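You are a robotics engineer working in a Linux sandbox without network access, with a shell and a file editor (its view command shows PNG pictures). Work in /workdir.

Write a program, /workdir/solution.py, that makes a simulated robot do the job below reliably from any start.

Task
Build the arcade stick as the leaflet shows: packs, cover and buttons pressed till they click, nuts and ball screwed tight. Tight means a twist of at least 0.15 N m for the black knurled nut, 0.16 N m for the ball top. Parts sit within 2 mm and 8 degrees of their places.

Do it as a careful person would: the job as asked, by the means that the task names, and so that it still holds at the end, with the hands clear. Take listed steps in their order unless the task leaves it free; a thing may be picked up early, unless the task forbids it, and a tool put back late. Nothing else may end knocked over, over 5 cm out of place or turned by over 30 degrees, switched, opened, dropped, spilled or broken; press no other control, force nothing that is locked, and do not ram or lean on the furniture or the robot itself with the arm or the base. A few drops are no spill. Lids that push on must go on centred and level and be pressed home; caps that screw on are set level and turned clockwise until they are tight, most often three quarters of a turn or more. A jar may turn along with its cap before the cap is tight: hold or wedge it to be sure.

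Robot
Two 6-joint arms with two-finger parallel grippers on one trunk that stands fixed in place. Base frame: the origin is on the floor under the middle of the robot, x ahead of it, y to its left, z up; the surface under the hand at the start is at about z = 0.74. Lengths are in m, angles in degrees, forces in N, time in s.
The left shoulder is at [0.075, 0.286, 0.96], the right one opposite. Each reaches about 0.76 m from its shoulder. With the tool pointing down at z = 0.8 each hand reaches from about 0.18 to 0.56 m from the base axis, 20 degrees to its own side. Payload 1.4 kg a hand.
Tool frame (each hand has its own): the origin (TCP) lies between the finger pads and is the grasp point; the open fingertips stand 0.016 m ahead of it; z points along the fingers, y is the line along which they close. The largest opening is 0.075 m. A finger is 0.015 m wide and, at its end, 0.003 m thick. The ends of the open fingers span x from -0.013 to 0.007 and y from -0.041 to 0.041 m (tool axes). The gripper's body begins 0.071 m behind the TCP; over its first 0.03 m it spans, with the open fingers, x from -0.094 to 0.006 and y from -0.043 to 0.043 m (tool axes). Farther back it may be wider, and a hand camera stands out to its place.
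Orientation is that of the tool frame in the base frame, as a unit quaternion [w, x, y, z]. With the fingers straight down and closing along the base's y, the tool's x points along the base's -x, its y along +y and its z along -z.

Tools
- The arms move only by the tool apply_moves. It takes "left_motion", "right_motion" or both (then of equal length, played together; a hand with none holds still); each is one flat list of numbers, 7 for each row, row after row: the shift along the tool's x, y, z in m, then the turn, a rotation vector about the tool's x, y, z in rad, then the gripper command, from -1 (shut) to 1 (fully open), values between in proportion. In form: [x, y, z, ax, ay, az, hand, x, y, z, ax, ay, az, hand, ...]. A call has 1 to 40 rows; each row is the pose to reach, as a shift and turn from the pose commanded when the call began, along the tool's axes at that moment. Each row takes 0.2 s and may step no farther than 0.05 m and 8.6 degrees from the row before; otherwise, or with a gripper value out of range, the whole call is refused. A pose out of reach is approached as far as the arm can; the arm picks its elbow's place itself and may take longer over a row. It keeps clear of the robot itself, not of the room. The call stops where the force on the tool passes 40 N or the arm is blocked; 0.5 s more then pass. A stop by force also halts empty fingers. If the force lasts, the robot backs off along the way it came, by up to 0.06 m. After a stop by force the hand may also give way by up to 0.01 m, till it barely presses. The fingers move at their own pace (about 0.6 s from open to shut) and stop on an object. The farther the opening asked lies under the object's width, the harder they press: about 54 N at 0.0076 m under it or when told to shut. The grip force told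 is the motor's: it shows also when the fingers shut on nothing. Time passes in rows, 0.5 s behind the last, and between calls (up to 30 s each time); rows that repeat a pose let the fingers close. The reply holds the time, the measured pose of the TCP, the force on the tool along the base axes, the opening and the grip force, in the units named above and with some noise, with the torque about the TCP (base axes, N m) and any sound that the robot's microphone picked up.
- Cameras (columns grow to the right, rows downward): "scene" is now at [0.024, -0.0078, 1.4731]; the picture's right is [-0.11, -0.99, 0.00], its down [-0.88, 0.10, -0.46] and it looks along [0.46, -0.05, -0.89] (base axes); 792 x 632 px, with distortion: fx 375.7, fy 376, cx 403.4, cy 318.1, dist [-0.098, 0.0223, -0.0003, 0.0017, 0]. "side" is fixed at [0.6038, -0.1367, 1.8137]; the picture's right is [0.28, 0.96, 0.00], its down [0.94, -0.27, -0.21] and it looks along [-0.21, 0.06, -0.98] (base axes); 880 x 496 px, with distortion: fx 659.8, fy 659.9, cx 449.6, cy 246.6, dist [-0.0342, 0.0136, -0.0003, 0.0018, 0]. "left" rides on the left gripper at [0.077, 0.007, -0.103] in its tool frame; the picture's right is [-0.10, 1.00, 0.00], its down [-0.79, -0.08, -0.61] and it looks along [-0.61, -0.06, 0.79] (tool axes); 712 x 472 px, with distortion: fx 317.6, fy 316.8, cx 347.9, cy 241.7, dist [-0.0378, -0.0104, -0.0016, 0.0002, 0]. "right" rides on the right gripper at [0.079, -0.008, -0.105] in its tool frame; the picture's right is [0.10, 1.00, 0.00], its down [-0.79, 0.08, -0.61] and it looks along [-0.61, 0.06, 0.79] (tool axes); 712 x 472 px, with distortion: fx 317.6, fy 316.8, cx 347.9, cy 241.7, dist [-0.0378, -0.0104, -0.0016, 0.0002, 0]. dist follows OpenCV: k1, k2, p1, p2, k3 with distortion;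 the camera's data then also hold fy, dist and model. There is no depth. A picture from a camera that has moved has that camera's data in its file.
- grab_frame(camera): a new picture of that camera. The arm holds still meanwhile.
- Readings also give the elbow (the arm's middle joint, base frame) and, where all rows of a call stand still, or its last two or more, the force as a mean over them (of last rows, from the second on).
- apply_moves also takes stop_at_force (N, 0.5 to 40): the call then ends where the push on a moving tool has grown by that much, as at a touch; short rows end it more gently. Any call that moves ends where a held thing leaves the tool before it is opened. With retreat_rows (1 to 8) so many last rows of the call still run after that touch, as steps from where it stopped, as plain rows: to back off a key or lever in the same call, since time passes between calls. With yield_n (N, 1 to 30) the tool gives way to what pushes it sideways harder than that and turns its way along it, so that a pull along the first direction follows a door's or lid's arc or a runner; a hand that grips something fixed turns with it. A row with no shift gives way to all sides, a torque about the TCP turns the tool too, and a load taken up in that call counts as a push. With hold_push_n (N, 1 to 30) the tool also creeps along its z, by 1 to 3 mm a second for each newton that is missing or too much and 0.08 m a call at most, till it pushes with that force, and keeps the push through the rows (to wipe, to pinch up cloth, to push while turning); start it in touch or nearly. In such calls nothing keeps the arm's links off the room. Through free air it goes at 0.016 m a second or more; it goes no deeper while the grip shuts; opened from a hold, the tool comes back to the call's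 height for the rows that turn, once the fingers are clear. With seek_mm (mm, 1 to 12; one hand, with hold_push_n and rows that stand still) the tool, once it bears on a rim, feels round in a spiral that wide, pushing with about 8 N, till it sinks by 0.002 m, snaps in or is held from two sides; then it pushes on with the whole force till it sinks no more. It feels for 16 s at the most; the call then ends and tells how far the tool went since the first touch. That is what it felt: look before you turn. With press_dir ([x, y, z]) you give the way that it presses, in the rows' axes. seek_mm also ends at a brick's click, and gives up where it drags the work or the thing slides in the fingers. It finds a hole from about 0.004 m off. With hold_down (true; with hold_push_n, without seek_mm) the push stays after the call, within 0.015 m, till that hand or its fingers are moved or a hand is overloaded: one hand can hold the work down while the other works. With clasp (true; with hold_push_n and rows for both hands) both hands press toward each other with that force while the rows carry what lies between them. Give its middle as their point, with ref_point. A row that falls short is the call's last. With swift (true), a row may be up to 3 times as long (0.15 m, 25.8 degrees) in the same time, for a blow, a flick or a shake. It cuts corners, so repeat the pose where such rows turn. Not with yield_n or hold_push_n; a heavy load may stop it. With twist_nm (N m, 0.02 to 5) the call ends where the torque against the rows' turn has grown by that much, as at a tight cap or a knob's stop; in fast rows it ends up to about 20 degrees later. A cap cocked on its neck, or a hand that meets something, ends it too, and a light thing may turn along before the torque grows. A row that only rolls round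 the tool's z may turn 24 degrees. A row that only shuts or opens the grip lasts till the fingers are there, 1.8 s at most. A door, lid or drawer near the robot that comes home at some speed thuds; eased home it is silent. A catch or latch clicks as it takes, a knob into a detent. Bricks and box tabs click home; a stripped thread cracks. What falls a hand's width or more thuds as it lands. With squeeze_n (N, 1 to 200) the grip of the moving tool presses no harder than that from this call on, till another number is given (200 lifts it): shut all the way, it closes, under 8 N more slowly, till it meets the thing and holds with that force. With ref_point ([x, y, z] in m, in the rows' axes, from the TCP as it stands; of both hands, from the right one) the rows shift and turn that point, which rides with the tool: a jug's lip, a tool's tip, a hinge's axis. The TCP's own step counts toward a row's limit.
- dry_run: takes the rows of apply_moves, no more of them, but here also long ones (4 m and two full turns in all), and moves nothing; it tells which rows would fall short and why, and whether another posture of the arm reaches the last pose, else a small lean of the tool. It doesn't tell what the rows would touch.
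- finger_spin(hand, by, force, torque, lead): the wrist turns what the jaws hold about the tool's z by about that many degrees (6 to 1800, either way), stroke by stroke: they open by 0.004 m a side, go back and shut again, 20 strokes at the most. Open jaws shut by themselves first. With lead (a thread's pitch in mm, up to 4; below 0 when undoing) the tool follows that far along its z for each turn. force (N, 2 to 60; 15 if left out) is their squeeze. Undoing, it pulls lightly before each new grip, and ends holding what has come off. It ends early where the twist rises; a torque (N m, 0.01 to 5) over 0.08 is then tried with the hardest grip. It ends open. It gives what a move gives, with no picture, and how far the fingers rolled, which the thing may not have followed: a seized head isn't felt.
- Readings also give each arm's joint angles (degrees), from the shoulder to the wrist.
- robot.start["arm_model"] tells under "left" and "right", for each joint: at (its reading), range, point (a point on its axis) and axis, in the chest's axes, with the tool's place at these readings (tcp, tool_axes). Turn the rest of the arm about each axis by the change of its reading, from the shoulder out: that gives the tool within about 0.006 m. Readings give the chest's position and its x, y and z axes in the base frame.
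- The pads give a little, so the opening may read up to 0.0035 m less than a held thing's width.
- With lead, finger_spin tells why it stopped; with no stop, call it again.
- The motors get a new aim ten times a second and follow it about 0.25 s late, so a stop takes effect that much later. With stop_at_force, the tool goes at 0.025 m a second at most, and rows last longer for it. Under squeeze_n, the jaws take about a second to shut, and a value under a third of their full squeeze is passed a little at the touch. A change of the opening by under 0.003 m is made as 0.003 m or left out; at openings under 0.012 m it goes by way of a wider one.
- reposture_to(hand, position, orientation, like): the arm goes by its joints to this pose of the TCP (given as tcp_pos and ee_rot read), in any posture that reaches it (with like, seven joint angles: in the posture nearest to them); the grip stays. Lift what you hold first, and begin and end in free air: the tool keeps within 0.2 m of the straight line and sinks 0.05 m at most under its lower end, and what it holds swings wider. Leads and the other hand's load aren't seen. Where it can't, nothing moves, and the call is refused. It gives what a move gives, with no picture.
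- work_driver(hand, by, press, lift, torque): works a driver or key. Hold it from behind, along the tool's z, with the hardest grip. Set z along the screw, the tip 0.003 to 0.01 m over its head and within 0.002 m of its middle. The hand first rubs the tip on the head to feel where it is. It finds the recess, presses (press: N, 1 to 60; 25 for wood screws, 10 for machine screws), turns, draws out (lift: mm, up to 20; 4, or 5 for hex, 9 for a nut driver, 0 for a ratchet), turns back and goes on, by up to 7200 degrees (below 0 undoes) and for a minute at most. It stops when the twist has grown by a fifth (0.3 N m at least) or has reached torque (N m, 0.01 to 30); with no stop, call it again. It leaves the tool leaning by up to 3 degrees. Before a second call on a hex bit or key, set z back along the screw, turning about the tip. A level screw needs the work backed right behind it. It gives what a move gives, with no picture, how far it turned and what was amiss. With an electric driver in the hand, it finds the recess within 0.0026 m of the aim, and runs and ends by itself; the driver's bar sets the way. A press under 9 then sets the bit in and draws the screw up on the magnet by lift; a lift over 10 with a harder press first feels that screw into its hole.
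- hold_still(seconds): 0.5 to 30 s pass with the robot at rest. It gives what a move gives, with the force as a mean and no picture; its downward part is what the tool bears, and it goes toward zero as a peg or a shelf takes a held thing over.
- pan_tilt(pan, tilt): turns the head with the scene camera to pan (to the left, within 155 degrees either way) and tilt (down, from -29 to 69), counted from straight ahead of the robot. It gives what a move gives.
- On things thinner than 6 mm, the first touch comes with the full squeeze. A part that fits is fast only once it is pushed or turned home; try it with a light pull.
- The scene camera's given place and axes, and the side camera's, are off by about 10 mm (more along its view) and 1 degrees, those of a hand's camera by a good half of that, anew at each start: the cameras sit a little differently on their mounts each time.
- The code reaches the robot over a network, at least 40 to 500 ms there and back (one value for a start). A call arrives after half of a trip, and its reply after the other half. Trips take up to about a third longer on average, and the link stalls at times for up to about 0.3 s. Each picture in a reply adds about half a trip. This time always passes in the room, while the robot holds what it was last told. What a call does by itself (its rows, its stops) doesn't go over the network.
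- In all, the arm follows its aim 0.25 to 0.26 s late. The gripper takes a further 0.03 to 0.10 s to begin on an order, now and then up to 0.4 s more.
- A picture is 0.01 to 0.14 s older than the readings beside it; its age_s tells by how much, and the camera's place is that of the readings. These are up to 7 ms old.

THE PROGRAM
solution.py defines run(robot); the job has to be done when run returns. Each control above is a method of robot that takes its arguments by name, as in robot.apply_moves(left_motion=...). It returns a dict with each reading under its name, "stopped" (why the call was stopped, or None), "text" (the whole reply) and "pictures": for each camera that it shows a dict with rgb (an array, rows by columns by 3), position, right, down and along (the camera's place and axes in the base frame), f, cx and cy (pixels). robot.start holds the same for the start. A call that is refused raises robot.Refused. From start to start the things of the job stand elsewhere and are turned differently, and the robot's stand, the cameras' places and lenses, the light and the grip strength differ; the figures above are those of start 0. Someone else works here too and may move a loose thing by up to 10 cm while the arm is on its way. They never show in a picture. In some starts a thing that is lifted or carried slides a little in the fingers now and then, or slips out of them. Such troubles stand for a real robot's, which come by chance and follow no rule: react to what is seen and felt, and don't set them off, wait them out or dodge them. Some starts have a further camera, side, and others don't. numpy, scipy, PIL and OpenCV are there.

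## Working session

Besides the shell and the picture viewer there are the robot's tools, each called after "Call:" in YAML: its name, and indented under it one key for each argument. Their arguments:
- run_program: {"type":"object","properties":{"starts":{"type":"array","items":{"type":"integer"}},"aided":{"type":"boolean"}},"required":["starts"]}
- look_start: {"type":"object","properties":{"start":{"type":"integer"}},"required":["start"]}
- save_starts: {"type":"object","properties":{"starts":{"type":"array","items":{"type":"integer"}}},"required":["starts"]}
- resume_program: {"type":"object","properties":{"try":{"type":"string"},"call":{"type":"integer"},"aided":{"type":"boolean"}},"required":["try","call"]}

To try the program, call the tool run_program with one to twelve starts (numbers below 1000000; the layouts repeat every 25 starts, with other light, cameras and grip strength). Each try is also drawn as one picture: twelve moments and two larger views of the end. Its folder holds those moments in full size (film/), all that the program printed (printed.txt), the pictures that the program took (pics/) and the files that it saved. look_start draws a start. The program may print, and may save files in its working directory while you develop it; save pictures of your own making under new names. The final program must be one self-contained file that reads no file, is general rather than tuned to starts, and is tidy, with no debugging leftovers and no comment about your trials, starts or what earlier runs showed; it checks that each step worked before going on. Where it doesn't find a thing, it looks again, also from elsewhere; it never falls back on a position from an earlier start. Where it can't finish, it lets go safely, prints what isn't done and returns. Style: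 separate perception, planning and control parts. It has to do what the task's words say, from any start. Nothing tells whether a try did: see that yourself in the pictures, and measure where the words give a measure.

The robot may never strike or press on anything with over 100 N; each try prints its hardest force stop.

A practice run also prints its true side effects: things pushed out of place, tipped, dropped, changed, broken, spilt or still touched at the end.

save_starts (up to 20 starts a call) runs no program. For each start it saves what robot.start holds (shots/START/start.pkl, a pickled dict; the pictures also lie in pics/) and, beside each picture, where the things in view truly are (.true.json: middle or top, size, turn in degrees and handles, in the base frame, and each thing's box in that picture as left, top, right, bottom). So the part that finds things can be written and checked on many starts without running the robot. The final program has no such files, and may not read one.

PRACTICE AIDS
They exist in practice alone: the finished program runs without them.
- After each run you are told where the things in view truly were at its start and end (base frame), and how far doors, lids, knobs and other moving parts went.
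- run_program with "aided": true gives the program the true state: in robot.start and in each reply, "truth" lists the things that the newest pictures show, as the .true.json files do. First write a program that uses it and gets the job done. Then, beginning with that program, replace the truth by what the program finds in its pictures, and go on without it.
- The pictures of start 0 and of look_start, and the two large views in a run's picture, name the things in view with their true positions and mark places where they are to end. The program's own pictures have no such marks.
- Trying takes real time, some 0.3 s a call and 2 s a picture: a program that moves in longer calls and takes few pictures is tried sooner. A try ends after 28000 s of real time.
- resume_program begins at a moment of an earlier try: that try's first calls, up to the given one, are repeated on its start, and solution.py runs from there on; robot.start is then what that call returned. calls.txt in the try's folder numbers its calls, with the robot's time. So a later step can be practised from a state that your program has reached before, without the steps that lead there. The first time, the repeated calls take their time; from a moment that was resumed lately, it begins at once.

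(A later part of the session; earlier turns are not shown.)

```bash
cd /workdir && cat src/b_arm.py src/c_shapes.py src/e_pictures.py src/f_calibration.py
```

```text
# ======================================================================================================================
# Model of the arms
# ======================================================================================================================

SIDES = {"left": 1.0, "right": -1.0}
JOINT_LIMITS = np.array([[-148, 173], [-88, 118], [2, 175], [-88, 88], [2, 178], [-118, 118]], float)
UPPER_ARM, FOREARM, FOREARM_BEND, WRIST, HAND, FINGER_BEND = 0.264, 0.245, 0.06, 0.074, 0.1663, 0.044
SHOULDER_ARM = 0.02
FULL_OPENING = 0.075
POINTING_DOWN = turn(Y, 180)
LINK_MASSES = np.array([1.2, 1.0, 0.45, 0.35, 0.7])


def shoulder_of(hand):
    return np.array([0.06, 0.3 * SIDES[hand], 0.96])


def tool_pose(place, yaw, pitch=0.0):
    """The fingers point down, leaning away from the hand's camera by `pitch`."""
    return pose(place=place) @ turn(Z, yaw) @ turn(Y, -np.asarray(pitch, float)) @ POINTING_DOWN


def chain(hand, joints):
    """The tool's pose, and a point on each joint's axis and its direction."""
    side, q = SIDES[hand], np.moveaxis(np.asarray(joints, float), -1, 0)
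    links = [(shoulder_of(hand), -side * Z, q[0]), (SHOULDER_ARM * X, Y, q[1]), (UPPER_ARM * Z, Y, q[2] - 90),
             (FOREARM * X + FOREARM_BEND * Z, Y, q[3]), (WRIST * X, side * Z, q[4] - 90), (HAND / 2 * X, -side * X, q[5])]
    frame, points, axes = np.eye(4), [], []
    for offset, axis, angle in links:
        frame = frame @ pose(place=offset) @ turn(axis, angle)
        points.append(place_of(frame))
        axes.append(frame[..., :3, :3] @ axis)
    tool = frame @ shift(HAND / 2) @ turn(Y, 90) @ shift(FINGER_BEND)
    return tool, np.stack(points, -2), np.stack(axes, -2)


def solve_joints(hand, tool):
    """The joint angles that give a pose of the tool; NaN where it is too far away."""
    side, along, across = SIDES[hand], axis_of(tool), axis_of(tool, 0)
    wrist = place_of(tool) - HAND * along - FINGER_BEND * across - shoulder_of(hand)
    heading = np.arctan2(wrist[..., 1], wrist[..., 0])
    outward = np.stack([np.cos(heading), np.sin(heading), 0 * heading], -1)
    sideways = np.cross(Z, outward)
    yaw = np.arcsin(np.clip(dot(along, sideways), -1, 1))
    pitch = np.arctan2(-along[..., 2], dot(along, outward))
    pitch = np.where(pitch < -np.pi / 2, pitch + 2 * np.pi, pitch)
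    out, up = dot(wrist, outward) - SHOULDER_ARM - WRIST * np.cos(pitch), wrist[..., 2] + WRIST * np.sin(pitch)
    forearm = np.hypot(FOREARM, FOREARM_BEND)
    cosine = (out ** 2 + up ** 2 - UPPER_ARM ** 2 - forearm ** 2) / (2 * UPPER_ARM * forearm)
    bend = np.arccos(np.where(abs(cosine) <= 1, cosine, np.nan))
    shoulder = np.arctan2(out, up) - np.arctan2(forearm * np.sin(bend), UPPER_ARM + forearm * np.cos(bend))
    elbow = bend + np.arctan2(FOREARM_BEND, FOREARM)
    unrolled = -np.sin(pitch)[..., None] * outward - np.cos(pitch)[..., None] * Z
    roll = np.arctan2(dot(np.cross(unrolled, across), along), dot(unrolled, across))
    return np.stack([-side * heading, shoulder, elbow, pitch - shoulder - elbow + np.pi / 2,
                     np.pi / 2 + side * yaw, -side * roll], -1) / DEG


def jacobian(hand, joints):
    """Shift and turn of the tool (rows) for a radian of each joint (columns)."""
    tool, points, axes = chain(hand, joints)
    return np.swapaxes(np.concatenate([np.cross(axes, place_of(tool)[..., None, :] - points), axes], -1), -1, -2)


def gravity_torques(hand, joints):
    tool, points, axes = chain(hand, joints)
    gripper = place_of(tool @ shift(-0.03, 0, -0.095))
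    centres = np.stack([points[..., 1:3, :].mean(-2), points[..., 2:4, :].mean(-2), points[..., 4, :],
                        points[..., 5, :], gripper], -2)
    moments = np.cross(centres[..., None, :, :] - points[..., None, :], -9.81 * LINK_MASSES[:, None] * Z)
    borne = np.arange(1, 6) >= np.arange(6)[:, None]
    return (dot(moments, axes[..., None, :]) * borne).sum(-1)


# ======================================================================================================================
# Shapes
# ======================================================================================================================

BRIGHT = np.ones(3) / 3
SMOOTH, CREASE, MARK = range(3)
EDGE = np.dtype([("point", float, 3), ("tangent", float, 3), ("outward", float, 3), ("faces", float, (2, 3)),
                 ("tint", float, 3), ("sort", int), ("piece", int)])


def edge_samples(starts, ends, spacing, **fields):
    """Points along straight edges, each with the fields of its edge."""
    starts, ends = np.reshape(starts, (-1, 3)), np.reshape(ends, (-1, 3))
    counts = np.maximum(1, np.round(norm(ends - starts) / spacing)).astype(int)
    edges = np.zeros(len(starts), EDGE)
    edges["point"], edges["tangent"], edges["piece"] = starts, ends - starts, -1
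    for name, value in fields.items():
        edges[name] = value
    edges = np.repeat(edges, counts)
    edges["point"] += edges["tangent"] * np.concatenate([(np.arange(n) + 0.5) / n for n in counts])[:, None]
    edges["tangent"] = unit(edges["tangent"])
    return edges


def rectangle(half_x, half_y):
    return np.array([[1, 1], [-1, 1], [-1, -1], [1, -1]]) * [half_x, half_y]


def level(outline, z):
    return np.c_[outline, np.full(len(outline), z)] * MM


def mark(outline, z, tint, facing=1, spacing=3):
    """The border of a hole or label (mm) on a level face. `tint` weighs the colours that are stronger inside it."""
    starts = level(outline, z)
    ends = np.roll(starts, -1, 0)
    return edge_samples(starts, ends, spacing * MM, outward=unit(np.cross(ends - starts, Z)), faces=facing * Z,
                        tint=tint, sort=MARK)


class Piece:
    """A convex solid, given as level outlines from the bottom up."""

    def __init__(self, rings, is_round):
        self.rings, self.is_round = np.array(rings), is_round
        self.corners = self.rings.reshape(-1, 3)
        self.following = np.roll(self.rings, -1, 1)
        self.walls = unit(np.cross((self.following - self.rings)[:-1], np.diff(self.rings, axis=0)))
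        self.normals = np.vstack([self.walls.reshape(-1, 3), Z, -Z])
        self.offsets = (self.corners @ self.normals.T).max(0)
        self.middle = (self.corners.max(0) + self.corners.min(0)) / 2
        self.half = np.ptp(self.corners, axis=0) / 2

    def edges(self, spacing):
        cap = np.broadcast_to(Z, self.walls[:1].shape)
        tiers = np.concatenate([-cap, self.walls, cap])
        starts = np.concatenate([self.rings, self.rings[:-1]])
        ends = np.concatenate([self.following, self.rings[1:]])
        faces = np.concatenate([np.stack([tiers[:-1], tiers[1:]], -2),
                                np.stack([np.roll(self.walls, 1, 1), self.walls], -2)]).reshape(-1, 2, 3)
        sort = np.where(angle_between(faces[:, 0], faces[:, 1]) > 50, CREASE, SMOOTH)
        return edge_samples(starts, ends, spacing, faces=faces, outward=unit(faces.sum(1)), sort=sort)

    def crossing(self, eyes, points):
        """Whether each line of sight meets the solid, and at what share of the way to its point."""
        rate = (points - eyes) @ self.normals.T
        share = (self.offsets - 0.1 * MM - eyes @ self.normals.T) / np.where(abs(rate) < 1e-9, 1e-9, rate)
        enters, leaves = np.where(rate < 0, share, -np.inf).max(-1), np.where(rate > 0, share, np.inf).min(-1)
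        return enters < leaves, enters

    def distance(self, points):
        """From the box or cylinder round the solid; below zero inside it."""
        points = abs(points - self.middle)
        if self.is_round:
            beyond = np.stack([np.hypot(points[..., 0], points[..., 1]), points[..., 2]], -1) - self.half[1:]
        else:
            beyond = points - self.half
        return norm(np.maximum(beyond, 0)) + np.minimum(beyond.max(-1), 0)


class Globe(Piece):
    def distance(self, points):
        return norm(points) - norm(self.corners).max()


def lathe(*profile, sort=Piece):
    """A turned piece, from pairs of radius and height in mm."""
    return sort([level(circle(32) * radius, z) for radius, z in profile], True)


def ball(radius, foot):
    angles = np.linspace(np.arccos(-foot / radius), 174 * DEG, 14)
    return lathe(*zip(radius * np.sin(angles), -radius * np.cos(angles)), sort=Globe)


def rod(radius, bottom, top):
    return lathe((radius, bottom), (radius, top))


def block(length, width, bottom, top, at=(0, 0)):
    return Piece([level(rectangle(length / 2, width / 2) + at, z) for z in (bottom, top)], False)


class Shape:
    """Convex pieces and marks, with the edges that a camera can see of them."""

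    def __init__(self, pieces, marks=(), tint=(0, 0, 0), spacing=3):
        self.pieces, self.tint = list(pieces), np.array(tint, float)
        edges = [piece.edges(spacing * MM) for piece in self.pieces]
        for index, own in enumerate(edges):
            own["piece"] = index
        self.edges = np.concatenate(edges + list(marks))
        self.corners = np.vstack([piece.corners for piece in self.pieces] or [self.edges["point"]])
        self.radius = norm(self.corners).max()

    def seen_from(self, eye):
        """The edges in view. Those of the outline take the shape's tint."""
        facing = dot(self.edges["faces"], (eye - self.edges["point"])[:, None]) > 0
        facing |= ~self.edges["faces"].any(-1)
        outline = facing[:, 0] != facing[:, 1]
        chosen = outline | (facing[:, 0] & (self.edges["sort"] != SMOOTH))
        edges, outline = self.edges[chosen], outline[chosen]
        hidden = np.zeros(len(edges), bool)
        for index, piece in enumerate(self.pieces if len(self.pieces) > 1 else ()):
            meets, share = piece.crossing(eye, edges["point"])
            meets &= edges["piece"] != index
            hidden |= meets & (share < 0.999)
            outline &= ~meets
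        edges["tint"][outline] = self.tint
        edges["sort"][outline] = MARK
        return edges[~hidden]

    def distance(self, points):
        return np.min([piece.distance(points) for piece in self.pieces], 0)

    def depth(self, frame):
        """How far the shape reaches below its origin when it is turned like `frame`."""
        return -(frame[..., 2, :3] @ self.corners.T).min(-1)


# ======================================================================================================================
# Perception: pictures and edge fitting
# ======================================================================================================================

LINEAR_LIGHT = ((np.arange(256) / 255.0) ** 2.2).astype(np.float32)
DARK_NOISE = 0.004
CLEAR_EDGE = 0.035


def sample(image, pixels, mode=cv2.INTER_LINEAR, border=cv2.BORDER_REPLICATE):
    pixels = np.asarray(pixels, np.float32)
    flat = pixels.reshape(-1, pixels.shape[-2], 2) if pixels.ndim > 2 else pixels[None]
    if not flat.size:
        return np.zeros(pixels.shape[:-1] + image.shape[2:], image.dtype)
    return cv2.remap(image, flat, None, mode, borderMode=border).reshape(pixels.shape[:-1] + image.shape[2:])


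class Picture:
    """One picture, the pose of its camera, and which of its pixels show the scene unhindered."""

    def __init__(self, data):
        self.rgb = np.ascontiguousarray(data["rgb"], np.uint8)
        axes = np.array([data["right"], data["down"], data["along"]]).T
        self.told = pose(Rotation.from_matrix(axes).as_matrix(), data["position"])
        self.camera = self.told
        self.focal = np.array([data["f"], data.get("fy", data["f"])])
        self.centre = np.array([data["cx"], data["cy"]])
        self.lens = np.array(data.get("dist", np.zeros(5)), float)
        self.light = cv2.GaussianBlur(LINEAR_LIGHT[self.rgb], (0, 0), 0.7)
        self.free = np.zeros(self.rgb.shape[:2], np.uint8)
        self.free[4:-4, 4:-4] = 1

    @property
    def eye(self):
        return place_of(self.camera)

    def project(self, points):
        local = (points - self.eye) @ self.camera[:3, :3]
        flat = np.clip(local[..., :2] / np.maximum(local[..., 2:], 1e-3), -20, 20)
        x, y = np.clip(flat[..., 0], -1.6, 1.6), np.clip(flat[..., 1], -1.6, 1.6)
        square = np.minimum(x * x + y * y, 2.6)
        k1, k2, p1, p2 = self.lens[:4]
        skew = np.stack([2 * p1 * x * y + p2 * (square + 2 * x * x), p1 * (square + 2 * y * y) + 2 * p2 * x * y], -1)
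        return (flat * (1 + k1 * square + k2 * square ** 2)[..., None] + skew) * self.focal + self.centre

    def rays(self, pixels):
        matrix = np.array([[self.focal[0], 0, self.centre[0]], [0, self.focal[1], self.centre[1]], [0, 0, 1]])
        flat = cv2.undistortPointsIter(np.array(pixels, float).reshape(-1, 1, 2), matrix, self.lens, None, None,
                                       (cv2.TERM_CRITERIA_COUNT, 20, 0))[:, 0]
        return unit(swing(self.camera, np.c_[flat, np.ones(len(flat))]))

    def on_level(self, pixels, z):
        rays = self.rays(pixels)
        return self.eye + rays * ((z - self.eye[2]) / np.minimum(rays[:, 2], -0.02))[:, None]

    def pixel_size(self, point):
        return norm(point - self.eye) / self.focal[0]

    def is_free(self, pixels, free=None):
        return sample(self.free if free is None else free, pixels, cv2.INTER_NEAREST, cv2.BORDER_CONSTANT) > 0

    def without(self, hulls, margin=2):
        """The free pixels, less those that the given convex pieces cover."""
        free = self.free.copy()
        for hull in hulls:
            hull = hull[(hull - self.eye) @ axis_of(self.camera) > 0.005]
            if len(hull) > 2:
                outline = cv2.convexHull(np.round(self.project(hull)).astype(np.int32))
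                cv2.fillConvexPoly(free, outline, 0)
                cv2.polylines(free, [outline], True, 0, 2 * margin)
        return free

    def edge_lines(self, shape, frame):
        """The shape's edges in view, their points, their pixels and the outward direction across each."""
        edges = shape.seen_from(carry(inverse(frame), self.eye))
        local = edges["point"] + 0.1 * MM * np.stack([0 * edges["point"], edges["tangent"], edges["outward"]])
        points = carry(frame, local)
        pixels, along, outward = self.project(points)
        across = unit(along - pixels)[:, ::-1] * [1, -1]
        across *= np.where(dot(outward - pixels, across) < 0, -1, 1)[:, None]
        return edges, points[0], pixels, across

    def edge_strength(self, edges, pixels, across, steps):
        """The change of colour at each half-pixel step across each edge, and its contrast of the expected sort."""
        steps = np.r_[steps[0] - [1, 0.5], steps, steps[-1] + [0.5, 1]]
        line, along = pixels[:, None] + steps[:, None] * across[:, None], across[:, None, ::-1] * [1, -1]
        profile = (sample(self.light, line - along) + sample(self.light, line) + sample(self.light, line + along)) / 3
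        inside, outside = profile[:, :-4], profile[:, 4:]
        return norm(inside - outside), contrast_of(inside, outside, edges["tint"][:, None])

    def find_edges(self, edges, pixels, across, reach):
        """How far from each predicted pixel the edge lies, and how clear it is, from 0 to 1."""
        steps = np.arange(-reach - 0.5, reach + 0.51, 0.5)
        strength, contrast = self.edge_strength(edges, pixels, across, steps)
        before, middle, after = strength[:, :-2], strength[:, 1:-1], strength[:, 2:]
        contrast = np.where((middle >= before) & (middle > after), np.maximum(contrast[:, 1:-1], 0), 0)
        best = (np.sqrt(contrast) * np.exp(-(steps[1:-1] / reach) ** 2)).argmax(1)
        rows = np.arange(len(best))
        before, middle, after, contrast = (values[rows, best] for values in (before, middle, after, contrast))
        offsets = steps[best + 1] + np.clip(0.25 * (before - after) / np.minimum(before - 2 * middle + after, -1e-9), -0.5, 0.5)
        return offsets, clearness(contrast)


def contrast_of(inside, outside, tints):
    """The contrast in the sense of each tint; without a tint, in either sense of brightness."""
    fall = np.log((inside + DARK_NOISE) / (outside + DARK_NOISE))
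    return np.where(tints.any(-1), dot(fall, tints), abs(fall.mean(-1)))


def clearness(contrast):
    contrast = np.maximum(contrast - CLEAR_EDGE, 0)
    return contrast / (contrast + 2 * CLEAR_EDGE)


@dataclass
class Fit:
    frame: np.ndarray
    information: np.ndarray
    support: float
    count: int
    evidence: float = 0.0


def offset_of(frame, reference):
    """The shift and the turn, both in the outer axes, that take `reference` to `frame`."""
    return np.concatenate([place_of(frame) - place_of(reference), untwist(frame @ inverse(reference))[..., 3:]], -1)


def nudged(frame, step):
    return pose(rotation_of(step[3:]) @ frame[:3, :3], place_of(frame) + step[:3])


def belief(shifts, turns, axes=np.eye(4)):
    """An information matrix from spreads in mm and degrees along the axes of a frame."""
    spreads = np.r_[np.broadcast_to(shifts, 3) * MM, np.broadcast_to(turns, 3) * DEG]
    both = np.kron(np.eye(2), axes[:3, :3])
    return both @ np.diag(spreads ** -2.0) @ both.T


def fit_pose(shape, views, frame, prior, expected=None, reaches=(5, 3, 2, 2)):
    """Pulls a shape onto the edges in `views`, pairs of a picture and its free pixels, against a prior."""
    expected = frame if expected is None else expected
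    for reach in reaches:
        slopes, misses, clears, outer = [], [], [], []
        for picture, free in views:
            edges, points, pixels, across = picture.edge_lines(shape, frame)
            shown = picture.is_free(pixels, free)
            if shown.sum() < 4:
                continue
            edges, points, pixels, across = edges[shown], points[shown], pixels[shown], across[shown]
            offsets, clear = picture.find_edges(edges, pixels, across, reach)
            slope = dot(picture.project(points + 1e-5 * np.eye(3)[:, None]) - pixels, across).T / 1e-5
            slopes.append(np.c_[slope, np.cross(points - place_of(frame), slope)])
            misses.append(offsets)
            clears.append(clear)
            outer.append((edges["sort"] == MARK) & ((edges["piece"] >= 0) | (not shape.pieces)))
        if not slopes:
            return Fit(frame, np.zeros((6, 6)), 0.0, 0)
        slopes, misses, clears, outer = map(np.concatenate, (slopes, misses, clears, outer))
        worth = np.where(outer, 1, 0.6)
        step, strayed = np.zeros(6), offset_of(frame, expected)
        for tolerance in (reach, reach / 2, reach / 4, reach / 4):
            trust = worth * clears / (1 + ((misses - slopes @ step) / tolerance) ** 2) ** 2 / max(1.0, reach / 3) ** 2
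            information = slopes.T @ (slopes * trust[:, None])
            step = np.linalg.solve(information + prior, slopes.T @ (trust * misses) - prior @ strayed)
        frame = nudged(frame, step)
    agreement = clears * np.exp(-0.5 * ((misses - slopes @ step) / 0.7) ** 2)
    evidence = 0.4 + (agreement - np.where(outer, 0.4, 0.2)).sum() / (outer.sum() + 5)
    return Fit(frame, information, worth @ agreement / worth.sum(), len(misses), evidence)


def best_shift(shape, picture, free, frame, reach, stride=2.0):
    """Slides the shape's edges over the picture; gives the best score and the pose that goes with it."""
    edges, _, pixels, across = picture.edge_lines(shape, frame)
    every = max(1, len(edges) // 70)
    edges, pixels, across = edges[::every], pixels[::every], across[::every]
    steps = np.arange(-(reach // stride), reach // stride + 1) * stride
    shifts = grid(steps, steps)
    places = pixels + shifts[:, None]
    spread = max(1.0, 0.7 * stride) * across
    inside, outside = sample(picture.light, places - spread), sample(picture.light, places + spread)
    contrast = contrast_of(inside, outside, edges["tint"]) * np.where(edges["tint"].any(1), 1, 0.5)
    shown = picture.is_free(places, free)
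    scores = (np.clip(contrast, -0.1, 0.6) * shown).sum(1) / np.maximum(shown.sum(1), 0.5 * len(edges) + 1)
    best = scores.argmax()
    return scores[best], slid(picture, frame, shifts[best])


def slid(picture, frame, pixels):
    """The pose swung round the camera so that it shows that many pixels farther on."""
    origin = picture.project(place_of(frame))
    old, new = picture.rays([origin, origin + pixels])
    return moved(frame, (new - old) * norm(place_of(frame) - picture.eye))


# ======================================================================================================================
# Perception: the case, and the arms' calibration against it
# ======================================================================================================================

LOOSE_BELIEF = belief(30, 10)
POSE_NOISE = np.diag(np.r_[[0.4 * MM] * 3, [0.08 * DEG] * 3] ** 2)


def local_contrast(image, free):
    def smooth(width):
        return cv2.GaussianBlur(image * free, (0, 0), width) / (cv2.GaussianBlur(free, (0, 0), width) + 1e-4)
    return np.clip(smooth(1) - smooth(5), -0.5, 0.5) * free


def search_case(picture, free, guess, reach, yaws, lifts=(0.0,)):
    """Matches the pattern of the case's holes in a view from above that is made from the picture."""
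    cell, half = 2 * MM, np.array([58, 85])
    pattern = np.full(2 * half + 1, 0.4, np.float32)
    for index, outline in enumerate([CASE_RIM] + CASE_HOLES[:-2]):
        cv2.fillConvexPoly(pattern, np.round((outline * MM / cell + half)[:, ::-1] * 16).astype(np.int32),
                           float(index == 0), shift=4)
    pattern = local_contrast(pattern, np.ones_like(pattern))
    extra = int(reach / cell)
    xs, ys = (np.arange(-n - extra, n + extra + 1) * cell for n in half)
    plane = grid(xs, ys, [0.0]).reshape(len(xs), len(ys), 3)
    grey, found = np.log(picture.light.mean(-1) + 0.02) / 2, []
    for yaw, lift in itertools.product(yaws, lifts):
        frame = guess @ turn(Z, yaw) @ shift(z=lift)
        pixels = picture.project(carry(frame, plane))
        view = local_contrast(sample(grey, pixels), picture.is_free(pixels, free).astype(np.float32))
        scores = cv2.matchTemplate(view, pattern, cv2.TM_CCORR)
        row, column = np.unravel_index(scores.argmax(), scores.shape)
        found.append((scores.max(), frame @ shift((row - extra) * cell, (column - extra) * cell)))
    return max(found, key=lambda item: item[0])[1]


def fit_case(picture, free, guess, reaches=(8, 5, 3, 2, 2)):
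    fit = fit_pose(CASE_FACE, [(picture, free)], guess, LOOSE_BELIEF, reaches=reaches)
    return fit if fit.support > 0.55 and fit.count > 70 else None


def camera_from_case(picture, fit, case):
    """The camera's pose that puts the fitted case at its known place, and the covariance of that pose."""
    lever = np.eye(6)
    lever[:3, 3:] = np.cross(np.eye(3), picture.eye - place_of(fit.frame)).T
    covariance = lever @ np.linalg.inv(fit.information + LOOSE_BELIEF) @ lever.T
    return case @ inverse(fit.frame) @ picture.camera, covariance


def fit_fingers(picture, tool, opening):
    """Where the fingers truly are in the hand's camera; `tool` is where they are told to be."""
    shape, free = finger_outline(opening), picture.free
    starts = [moved(tool, depth * axis_of(picture.camera)) for depth in np.arange(-20, 21, 4) * MM]
    _, frame = max((best_shift(shape, picture, free, start, 28, 1.5) for start in starts), key=lambda item: item[0])
    return fit_pose(shape, [(picture, free)], frame, belief(8, 0.6), pose(tool[:3, :3], place_of(frame)), (4, 3, 2, 2, 2))


class Calibration:
    """Where one arm's fingers and camera truly are for a reading of its joints.

    The terms are the joints' zero errors, their give under load and their play, and small poses of the shoulder,
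    the fingers and the camera. They are fitted to all that the hand's camera has seen of the case and the fingers.
    """

    POSE_UNITS = np.array([MM] * 3 + [DEG] * 3)
    EXPECTED = np.r_[np.zeros(6), [0.07, 0.04, 0.08, 0.33, 0.42, 0.3], [-0.14, -0.04, -0.01, -0.03, -0.07, -0.04],
                     -0.8 * DEG * np.eye(6)[4], np.zeros(12)]
    SPREADS = np.r_[[1, 1, 1, 3, 3, 3], [0.02, 0.03, 0.04, 0.12, 0.12, 0.1], [0.02] * 6,
                    [18, 15, 5, 0.4, 0.5, 0.8] * POSE_UNITS, [1, 1, 1, 0.2, 0.2, 0.2] * POSE_UNITS,
                    [5, 5, 8, 0.5, 0.5, 0.5] * POSE_UNITS]

    def __init__(self, hand, told_mount):
        self.hand, self.told_mount = hand, told_mount
        self.terms = self.EXPECTED.copy()
        self.sightings, self.finger_sightings = [], []

    def footing(self, terms):
        return about(shoulder_of(self.hand), twist(terms[..., 18:24]))

    def mount(self, terms=None):
        return self.told_mount @ twist((self.terms if terms is None else terms)[..., 30:36])

    def tool(self, joints, travel=0.0, terms=None):
        """`travel` tells which way each joint last went, from -1 to 1."""
        terms = self.terms if terms is None else terms
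        true = joints + terms[..., :6] + terms[..., 6:12] * gravity_torques(self.hand, joints) + terms[..., 12:18] * travel
        return self.footing(terms) @ chain(self.hand, true)[0] @ twist(terms[..., 24:30])

    def joints(self, tool, exact=True):
        true = solve_joints(self.hand, inverse(self.footing(self.terms)) @ tool @ inverse(twist(self.terms[24:30])))
        joints = true - self.terms[:6]
        return joints - self.terms[6:12] * gravity_torques(self.hand, np.nan_to_num(joints)) if exact else joints

    def add_fingers(self, picture, fit):
        root = np.linalg.cholesky(fit.information + belief(50, 20)).T
        self.finger_sightings.append((picture.camera, fit.frame, root))
        self.refit()

    def add_camera(self, joints, travel, camera, covariance):
        root = np.linalg.cholesky(np.linalg.inv(covariance + POSE_NOISE)).T
        self.sightings = self.sightings[:24] + self.sightings[24:][-30:] + [(joints, travel, camera, root)]
        self.refit()

    def misfits(self, terms):
        """Groups of whitened misfits, for each row of `terms`."""
        groups = [offset_of(camera @ inverse(self.mount(terms)), fingers) @ root.T
                  for camera, fingers, root in self.finger_sightings]
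        groups = np.stack(groups, 1) if groups else np.zeros((len(terms), 0, 6))
        if self.sightings:
            joints, travel, cameras, roots = map(np.array, zip(*self.sightings))
            predicted = self.tool(joints, travel, terms[:, None]) @ self.mount(terms[:, None])
            groups = np.concatenate([groups, (roots @ offset_of(predicted, cameras)[..., None])[..., 0]], 1)
        return groups

    def refit(self):
        probes = np.vstack([np.zeros(36), np.eye(36)]) * 1e-3 * self.SPREADS
        for rounds in range(8):
            groups = self.misfits(self.terms + probes)
            weights = np.ones(groups.shape[1]) if rounds == 0 else 1 / np.sqrt(1 + dot(groups[0], groups[0]) / 30)
            groups = (groups * weights[:, None]).reshape(len(probes), -1)
            slopes = (groups[1:] - groups[0]) / 1e-3
            step = -np.linalg.solve(slopes @ slopes.T + np.eye(36),
                                    slopes @ groups[0] + (self.terms - self.EXPECTED) / self.SPREADS)
            self.terms = self.terms + step * self.SPREADS
            if rounds and abs(step).max() < 0.02:
                break
```

```bash
cd /workdir && cat src/g_world.py src/h_parts.py
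```

```text
# ======================================================================================================================
# What is known of the bench
# ======================================================================================================================

@dataclass(eq=False)
class Part:
    """A part is loose, held or mounted. `views` are the close views of it where it lies; `unseen` are the directions
    in which a ball's bore may yet be."""
    kind: Kind
    frame: np.ndarray
    state: str = "loose"
    views: list = field(default_factory=list)
    support: float = 0.0
    unseen: np.ndarray = field(default_factory=lambda: spread_directions(500))


@dataclass
class Obstacle:
    """Surfaces are exactly known and may be approached closely; all else is better given room."""
    shape: Shape
    frame: np.ndarray
    margin: float = 1.5 * MM
    is_surface: bool = False

    def __post_init__(self):
        corners = carry(self.frame, self.shape.corners)
        self.low, self.high, self.inward = corners.min(0), corners.max(0), inverse(self.frame)


def inside_by(area, points):
    """How far points lie inside a rectangle; below zero outside it."""
    return np.minimum(points[..., :2] - area[0], area[1] - points[..., :2]).min(-1)


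class World:
    def __init__(self):
        self.case, self.washer_place, self.parts, self.uprights, self.fixtures = None, None, [], [], []
        self.blanks, self.raised_hands = [], {}

    def set_case(self, case):
        self.case, self.washer_place = case, place_of(case @ STAND_POSE) * [1, 1, 0] + WASHER_STAND_TOP * Z
        self.uprights = [Obstacle(CASE_BODY, case, 1 * MM, True), Obstacle(CASE_STUDS, case), Obstacle(PEGS, case),
                         Obstacle(CARD, case, 5 * MM), Obstacle(STAND_PIN, case @ STAND_POSE),
                         Obstacle(LEAFLET, case @ LEAFLET_POSE, 8 * MM)]
        self.fixtures += [Obstacle(shape, case, 1 * MM, True) for shape in (MAT, TABLE)]
        self.fixtures += [Obstacle(STAND_FOOT, case @ STAND_POSE)] + self.uprights

    def on_bench(self, points):
        return carry(inverse(self.case), points)

    def obstacles(self, hand=None, but=None):
        found = [Obstacle(part.kind.shape, part.frame) for part in self.parts if part is not but and part.state != "held"]
        for other in SIDES:
            if hand not in (None, other):
                found.append(Obstacle(PARKED_ARM, pose(place=shoulder_of(other)), 20 * MM))
                if other in self.raised_hands:
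                    found.append(Obstacle(WHOLE_HAND, self.raised_hands[other], 12 * MM))
        return self.fixtures + found

    def floor(self, point):
        """The height of what lies under a point."""
        local = self.on_bench(point)
        if inside_by(CASE_AREA, local) > 0:
            return CASE_TOP
        if norm((point - self.washer_place)[:2]) < 6 * MM:
            return WASHER_STAND_TOP
        return MAT_TOP if inside_by(MAT_AREA, local) > 0 else TABLE_TOP

    def resting(self, kind, attitude, point):
        """The pose of a part that is turned so and rests on what lies under the point."""
        return pose(attitude[:3, :3], np.r_[point[:2], self.floor(point) + kind.shape.depth(attitude)])

    def at_mat_edge(self, kind, point):
        return abs(inside_by(MAT_AREA, self.on_bench(point))) < kind.shape.radius + 8 * MM

    def loose_parts(self):
        return [part for part in self.parts if part.state == "loose"]

    def parts_at(self, point):
        return [part for part in self.parts
                if part.state != "held" and part.kind.shape.distance(carry(inverse(part.frame), point)) < 2 * MM]

    def is_blank(self, kind, point):
        """Whether a close look has shown that no such part is there."""
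        return any(other is kind and norm(place - point) < 0.015 for other, place in self.blanks)

    def lacking(self, parts):
        """The kinds that the leaflet calls for beyond the given parts."""
        return list((Counter(step.kind for step in LEAFLET_STEPS) - Counter(part.kind for part in parts)).elements())

    def lookalikes(self, kind):
        unmounted = self.lacking(part for part in self.parts if part.state == "mounted")
        return [kind] + [other for group in LOOKALIKES if kind in group for other in group
                         if other is not kind and other in unmounted]

    def hulls(self, but=None, unchecked=True):
        """The corners of each convex piece of the parts."""
        return [carry(part.frame, piece.corners) for part in self.parts for piece in part.kind.shape.pieces
                if part is not but and (unchecked or part.views or part.state != "loose")]


# ======================================================================================================================
# Perception: the parts
# ======================================================================================================================

CELL, RING = 2 * MM, 4 * MM
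PLAINLY_THERE, STILL_THERE = 0.85, 0.65
HUES = dict(red=(5, 2.3), orange=(36, 2.2), yellow=(55, 2.2), green=(130, 1.35), blue=(-144, 1.3), purple=(-86, 0.65))
HUE_CIRCLE = np.exp(2j * np.pi * np.arange(3) / 3) * np.sqrt(2 / 3)


def likeness(colour, departure):
    """How well departures from the bare surface's colour (as logarithms) suit a part of this colour, from 0 to 1."""
    brightness, chroma = departure.mean(-1), departure @ HUE_CIRCLE
    if colour in HUES:
        hue, strength = HUES[colour]
        off_hue = np.angle(chroma * np.exp(-1j * hue * DEG), deg=True)
        return np.clip(2.5 * abs(chroma) / strength - 0.5, 0, 1) * np.exp(-(off_hue / 15) ** 4)
    shade = dict(white=brightness / 0.5, black=-brightness / 1.6 - 0.15, grey=brightness / 0.3)[colour]
    return np.clip(shade, 0, 1) * np.clip(2 - abs(chroma) / 0.25, 0, 1)


def blurred(image, weights, width):
    """A weighted mean over a neighbourhood that is `width` cells wide."""
    weights = weights.astype(np.float32)[..., None]
    stack = np.dstack([image.reshape(weights.shape[:2] + (-1,)) * weights, weights]).astype(np.float32)
    coarse = max(1, int(width / 2))
    small = cv2.GaussianBlur(cv2.resize(stack, None, fx=1 / coarse, fy=1 / coarse, interpolation=cv2.INTER_AREA), (0, 0), width / coarse)
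    stack = cv2.resize(small, stack.shape[1::-1])
    return (stack[..., :-1] / (stack[..., -1:] + 1e-4)).reshape(image.shape)


class Overview:
    """A picture as seen from above: how each cell of the bench departs from the colour of the bare surface there."""

    def __init__(self, world, picture):
        self.world, self.picture = world, picture
        xs, ys = (np.arange(low - 0.03, high + 0.03, CELL) for low, high in TABLE_AREA.T)
        cells = grid(xs, ys, [0.0]).reshape(len(xs), len(ys), 3)
        case, mat, table = (inside_by(area, cells) for area in (CASE_AREA, MAT_AREA, TABLE_AREA))
        self.corner = cells[0, 0].copy()
        cells[case < 0, 2] = MAT_TOP - CASE_TOP
        self.places = carry(world.case, cells)
        self.pixels = picture.project(self.places)
        uprights = [carry(thing.frame, piece.corners) for thing in world.uprights for piece in thing.shape.pieces]
        marks = [carry(world.case, level(outline, 0)) for outline in CASE_HOLES + CASE_RAILS + [CASE_STRIPE]]
        self.shown = np.where(case < 0, picture.is_free(self.pixels, picture.without(uprights, 1)),
                              picture.is_free(self.pixels, picture.without(uprights[1:], 1)))
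        self.plain = self.shown & ((case < 0) | picture.is_free(self.pixels, picture.without(marks, 2)))
        self.plain &= (abs(case) > 3 * MM) & (abs(mat + 1 * MM) > 3 * MM) & (table > 3 * MM)
        colours = np.log(sample(picture.light, self.pixels) + DARK_NOISE)
        self.ground = np.zeros_like(colours)
        for surface in (case > 0, (case <= 0) & (mat > 0), mat <= 0):
            bare = self.plain & surface
            if bare.any():
                usual = np.median(colours[bare], 0)
                ground = usual
                for tolerance in (1.0, 0.6, 0.35):
                    ground = usual + blurred(colours - usual, bare & (norm(colours - ground) < tolerance), 14)
                self.ground[surface] = ground[surface]
        self.departure = colours - self.ground

    def usable(self, kind):
        return (self.shown if kind.colour in HUES else self.plain).astype(np.uint8)

    def spots(self, kind, free, count):
        """The pixels and places at which the bench looks most like this kind of part."""
        usable = self.usable(kind) & self.picture.is_free(self.pixels, free)
        like, width = likeness(kind.colour, self.departure), 0.6 * np.ptp(kind.shape.corners, axis=0)[:2].min() / 2 / CELL
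        response = blurred(like * usable, 0.4 + 0.6 * usable, width) - 0.8 * blurred(like, usable, 3 * width)
        peaks = np.argwhere((response >= cv2.dilate(response, np.ones((7, 7)))) & (response > 0.06))
        found = []
        for place in self.places[tuple(peaks[np.argsort(-response[tuple(peaks.T)])].T)]:
            if len(found) < count and all(norm(place - other) > 1.3 * kind.shape.radius for other in found):
                found.append(place)
        return found


def oddness(frame):
    return np.interp(frame[2, 2], (-0.8, -0.5, 0.98, 1), (0.08, 0.04, 0.04, 0))


class Patch:
    """A finer look at an overview round one spot, for matching silhouettes against the colour of a kind of part."""

    def __init__(self, overview, kind, free, spot, reach):
        self.world, self.picture, self.kind, self.spot = overview.world, overview.picture, kind, spot
        self.cell = 1 * MM if kind.shape.radius < 0.04 else 2 * MM
        self.half = int((1.5 * kind.shape.radius + reach + 2 * RING) / self.cell)
        self.reach, steps = int(reach / self.cell), np.arange(-self.half, self.half + 1) * self.cell
        places = spot + grid(steps, steps, [0.0]).reshape(len(steps), len(steps), 3)
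        pixels, cells = self.picture.project(places), ((self.world.on_bench(places) - overview.corner) / CELL)[..., 1::-1]
        departure = np.log(sample(self.picture.light, pixels) + DARK_NOISE) - sample(overview.ground, cells, cv2.INTER_NEAREST)
        self.usable = (self.picture.is_free(pixels, free) & self.picture.is_free(cells, overview.usable(kind))).astype(np.float32)
        self.like = np.max([likeness(colour, departure) for colour in (kind.colour, kind.label) if colour], 0).astype(np.float32) * self.usable

    def flattened(self, points):
        """Where the lines of sight through points meet the level of the spot."""
        eye = self.picture.eye
        return eye + (points - eye) * ((self.spot[2] - eye[2]) / (points[..., 2:] - eye[2]))

    def lifted(self, place, z):
        eye = self.picture.eye
        return eye + (place - eye) * (z - eye[2]) / (place[2] - eye[2])

    def scores(self, frame, reach):
        """By how much the colour suits the part better inside its silhouette than round it, for each shift."""
        half = self.half - reach
        inside = np.zeros((2 * half + 1,) * 2, np.uint8)
        for piece in self.kind.shape.pieces:
            cells = (self.flattened(carry(frame, piece.corners)) - self.spot)[:, 1::-1] / self.cell + half
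            middle = cells.mean(0)
            outline = cv2.convexHull(np.round((cells - 0.4 * unit(cells - middle)) * 16).astype(np.int32))
            cv2.fillConvexPoly(inside, outline, 1, shift=4)
        ring = cv2.dilate(inside, cv2.getStructuringElement(cv2.MORPH_ELLIPSE, (2 * int(RING / self.cell) + 1,) * 2)) - inside
        means = [cv2.matchTemplate(self.like, mask, cv2.TM_CCORR)
                 / np.maximum(cv2.matchTemplate(self.usable, mask, cv2.TM_CCORR), least * mask.sum() + 1)
                 for mask, least in ((inside.astype(np.float32), 0.75), (ring.astype(np.float32), 0.4))]
        return means[0] - means[1]

    def match(self, attitude):
        """The best score of the part in this attitude, and its pose."""
        height = self.world.resting(self.kind, attitude, self.spot)[2, 3]
        scores = self.scores(pose(attitude[:3, :3], self.lifted(self.spot, height)), self.reach)
        place = self.spot + np.r_[np.subtract(np.unravel_index(scores.argmax(), scores.shape), self.reach), 0] * self.cell
        height = self.world.resting(self.kind, attitude, self.lifted(place, height))[2, 3]
        return scores.max(), pose(attitude[:3, :3], self.lifted(place, height))

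    def score(self, frame):
        middle = self.reach
        offset = (self.flattened(place_of(frame)) - self.spot) / self.cell
        row, column = np.clip(np.round(offset[:2]), -middle, middle).astype(int)
        return self.scores(moved(frame, self.lifted(self.spot - np.array([row, column, 0]) * self.cell, frame[2, 3])
                                 - self.lifted(self.spot, frame[2, 3])), middle)[middle + row, middle + column]

    def matches(self):
        """Scores and poses, best first."""
        attitudes = likely_attitudes(self.world, self.kind, self.lifted(self.spot, self.spot[2] + 5 * MM))
        found = [(score - oddness(frame), frame) for score, frame in map(self.match, attitudes)]
        return sorted(found, key=lambda item: -item[0])


def levelled(kind, frame):
    """The attitude in which the part can rest that is nearest to the given one."""
    up, ups = frame[2, :3], (np.array(kind.rests)[:, None] @ kind.spins)[..., 2, :3].reshape(-1, 3)
    nearest = ups[(ups @ up).argmax()]
    if kind.is_round:
        nearest = np.r_[unit(up[:2] + 1e-9) * norm(nearest[:2]), nearest[2]]
    return pose((swing_onto(swing(frame, nearest), Z) @ frame)[:3, :3], place_of(frame))


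def likely_attitudes(world, kind, point):
    """The ways in which a part may lie at a point; at the mat's edge it may lean outward."""
    yaws = turn(Z, np.arange(0, 360, 15))
    groups = [yaws[:round(kind.period / 15) if abs(rest[2, 2]) > 0.99 else 24] @ rest for rest in kind.rests]
    if world.at_mat_edge(kind, point) and kind.shape.radius < 0.04:
        local = world.on_bench(point)
        insides = np.r_[local[:2] - MAT_AREA[0], MAT_AREA[1] - local[:2]]
        hinge = swing(world.case, np.array([-Y, X, Y, -X])[insides.argmin()])
        groups += [turn(hinge, tilt) @ groups[0] for tilt in ((15, 30, 45) if kind.is_round else (18,))]
    return np.concatenate(groups[:1] if kind is BALL else groups)


def centred(kind, picture, free, frame, reach):
    """The pose, at the same height, at which the part's edges lie best on those of the picture."""
    score, shifted = best_shift(kind.shape, picture, free, frame, reach / picture.pixel_size(place_of(frame)))
    return score, pose(frame[:3, :3], picture.on_level(picture.project(place_of(shifted)), frame[2, 3])[0])


def refine_resting(world, kind, frame, views, reaches=(5, 3, 2, 2)):
    """Fits a loose part. It lies flat unless the pictures say otherwise."""
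    flat = world.resting(kind, levelled(kind, frame), place_of(frame))
    if kind is BALL:
        return fit_pose(kind.shape, views, frame, belief((10, 10, 2), 0.01), reaches=reaches)
    fit = fit_pose(kind.shape, views, flat, belief((10, 10, 0.4), (1, 1, 25)), reaches=reaches)
    leaning = fit_pose(kind.shape, views, frame, belief((10, 10, 3), (15, 15, 25)), reaches=reaches)
    return leaning if leaning.evidence > fit.evidence + 0.06 else fit


def distinct(kind, scored, count):
    """The best-scoring poses that differ in attitude."""
    chosen = []
    for _, frame in sorted(scored, key=lambda item: -item[0]):
        if len(chosen) < count and all(kind.turn_between(frame, other) > 18 for other in chosen):
            chosen.append(frame)
    return chosen


def recognise(overview, part, kinds, views, reach):
    """What lies near the part's supposed place: how plainly the newest view shows it, its kind, and its pose."""
    world, (picture, free), found = overview.world, views[-1], []
    spot = picture.on_level(picture.project(place_of(part.frame)), world.floor(place_of(part.frame)))[0]
    for kind in kinds:
        patch, drafts = Patch(overview, kind, free, spot, reach), []
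        matches = patch.matches()
        matches = [(score + (frame[2, 2] > 0.999 and kind.is_round), frame) for score, frame in matches]
        best = sorted(score for score, _ in matches)[-2:][0]
        for frame in distinct(kind, [match for match in matches if match[0] > best - 0.25], 32):
            _, frame = centred(kind, picture, free, frame, 3 * MM if best > 0.45 else reach)
            fit = fit_pose(kind.shape, views, frame, belief((10, 10, 3), (12, 12, 20)), reaches=(6, 3, 2))
            drafts.append((fit.evidence + patch.score(fit.frame), fit.frame))
        for frame in distinct(kind, drafts, 3) + [part.frame] * (kind is part.kind and len(views) > 1):
            fit = refine_resting(world, kind, frame, views)
            silhouette = patch.score(fit.frame)
            found.append((fit.evidence + silhouette - oddness(fit.frame), silhouette, kind, fit.frame))
    _, silhouette, kind, frame = max(found, key=lambda item: item[0])
    return silhouette + fit_pose(kind.shape, views[-1:], frame, belief(1, 1), reaches=(3, 2)).evidence, kind, frame


def identify(overview, part):
    """Brings a loose part up to date from a close view; tells whether it is there."""
    world, picture = overview.world, overview.picture
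    views = part.views[-2:] + [(picture, picture.without(world.hulls(but=part, unchecked=False)))]
    score, kind, frame = recognise(overview, part, world.lookalikes(part.kind), views, (8 if part.views else 20) * MM)
    say("identify", part.kind.name, "->", kind.name, "views", len(views), "score %.2f" % score, "tilt %.0f" % angle_between(axis_of(frame), Z), "slant %.0f" % angle_between(picture.eye - place_of(frame), Z), offset_of(frame, part.frame)[:3] / MM, place_of(frame) / MM)  # dev
    note("fit", number=picture.number, kind=kind.name, frame=frame, score=score, views=len(views), before=part.frame, was=part.kind.name)  # dev
    if score < (STILL_THERE if part.views else PLAINLY_THERE):
        if not part.views:
            return False
        part.views = []
        return identify(overview, part)
    if kind is BALL and part.kind is BALL:
        frame = pose(part.frame[:3, :3], place_of(frame))
    part.kind, part.frame, part.views, part.support = kind, frame, views, score
    for other in world.parts_at(place_of(frame)):
        if other.state == "loose" and not other.views:
            world.parts.remove(other)
    if kind is BALL:
        find_bore(part, *views[-1], 2 * MM)
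    return True


def find_parts(world, picture, wanted, least_score):
    """Looks for the wanted kinds of part, plainest first, wherever no part is known to be; adds them to the world."""
    overview = Overview(world, picture)
    for kinds in SEARCH_ORDER:
        missing = [kind for kind in wanted if kind in kinds]
        if not missing:
            continue
        free = picture.without(world.hulls(), 1)
        spots = overview.spots(missing[0], free, len(missing) + 4)
        best = {kind: [Patch(overview, kind, free, spot, 5 * MM + kind.shape.radius ** 2 / 0.11).matches()[0] for spot in spots]
                for kind in set(missing)}
        note("candidates", best={kind.name: value for kind, value in best.items()})  # dev
        scores = np.array([[-1 if world.is_blank(kind, place_of(frame)) else score for score, frame in best[kind]]
                           for kind in missing])
        for row, column in zip(*linear_sum_assignment(-scores)):
            frame = best[missing[row]][column][1]
            if scores[row, column] > least_score and not world.parts_at(place_of(frame)):
                world.parts.append(Part(missing[row], frame, support=scores[row, column]))


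def find_bore(part, picture, free, reach):
    """Turns the ball's frame to where its bore shows, or else to where it may yet be; tells whether it shows."""
    _, frame = best_shift(BALL.shape, picture, free, part.frame, reach / picture.pixel_size(place_of(part.frame)))
    frame = fit_pose(BALL.shape, [(picture, free)], frame, belief(5, 0.01)).frame
    directions = spread_directions(4000)
    first = unit(np.cross(directions, [0.48, 0.6, 0.64]))
    rings = directions[:, None] + np.multiply.outer([0.1, 0.28], circle(8) @ np.stack([first, np.cross(directions, first)], 1))
    pixels = picture.project(carry(frame, BALL_RADIUS * MM * unit(rings)))
    inside, outside = np.log(sample(picture.light, pixels) + DARK_NOISE)
    shown = angle_between(swing(frame, directions), picture.eye - place_of(frame)) < 60
    shown &= picture.is_free(pixels[1], free).all(-1) & (np.median(outside[..., 0] - outside[..., 1], -1) > 0.8)
    darkness = shown * (np.quantile(outside[..., 0], 0.25, axis=-1) - inside[..., 0].mean(-1))
    seen, bore_at = darkness.max() > 0.45, -Z
    if seen:
        bore_at = unit(np.maximum(darkness - 0.6 * darkness.max(), 0) @ directions)
        part.unseen = directions[angle_between(directions, bore_at) < 10]
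    else:
        for candidates in (part.unseen, spread_directions(500)):
            part.unseen = candidates[~shown[(candidates @ directions.T).argmax(1)]]
            if len(part.unseen) > 5:
                break
        if shown[0]:
            crowds = (part.unseen @ part.unseen.T > np.cos(25 * DEG)).sum(1)
            bore_at = part.unseen[(crowds * (3 - part.unseen[:, 2])).argmax()]
    rotation = swing_onto(-Z, bore_at)
    say("bore", seen, "%.2f" % darkness.max(), "shown", shown.sum(), "turned %.0f" % angle_between(-Z, bore_at), "tilt %.0f" % angle_between(swing(part.frame, bore_at), -Z), offset_of(frame, part.frame)[:3] / MM)  # dev
    note("bore", number=picture.number, frame=frame @ rotation, seen=seen, darkness=darkness.max())  # dev
    part.frame, part.unseen = part.frame @ rotation, part.unseen @ rotation[:3, :3]
    return seen


def fit_held(picture, kind, in_hand):
    """The pose in the tool's frame of a part between the fingers, where it may have slid or swung a little."""
    tool, found = picture.tool, []
    prior = belief((2, 0.4, 2), (1, 0.01 if kind is BALL else 3, 1), tool)
    for slide, swung in [(0, 0), (5, 0), *itertools.product((0, 4), () if kind is BALL else (-20, -10, 10, 20))]:
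        frame = tool @ shift(z=slide * MM) @ about(0.7 * FINGERTIP * Z, turn(Y, swung)) @ in_hand
        fit = fit_pose(kind.shape, [(picture, picture.free)], frame, prior, reaches=(6, 4, 3, 2, 2))
        found.append((fit.evidence - 0.08 * bool(slide or swung), fit))
    evidence, fit = max(found, key=lambda item: item[0])
    say("held", kind.name, "evidence %.2f (%.2f)" % (evidence, found[0][0]), "support %.2f" % fit.support, fit.count, offset_of(inverse(tool) @ fit.frame, in_hand) / PU)  # dev
    note("held", number=picture.number, kind=kind.name, frame=fit.frame, before=tool @ in_hand, evidence=evidence)  # dev
    return inverse(tool) @ fit.frame


def height_on_seat(picture, part):
    """How far a mounted part shows above its seat; NaN if it doesn't show there."""
    fits = [fit_pose(part.kind.shape, [(picture, picture.free)], moved(part.frame, lift * Z), belief((0.7, 0.7, 3), 1.5))
            for lift in (0, 5 * MM)]
    fit = max(fits, key=lambda fit: fit.evidence)
    say("seated", part.kind.name, "evidence %.2f" % fit.evidence, "support %.2f" % fit.support, fit.count, offset_of(fit.frame, part.frame) / PU)  # dev
    note("seated", number=picture.number, kind=part.kind.name, frame=fit.frame, before=part.frame, evidence=fit.evidence)  # dev
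    return offset_of(fit.frame, part.frame)[2] if fit.evidence > 0.3 else np.nan
```

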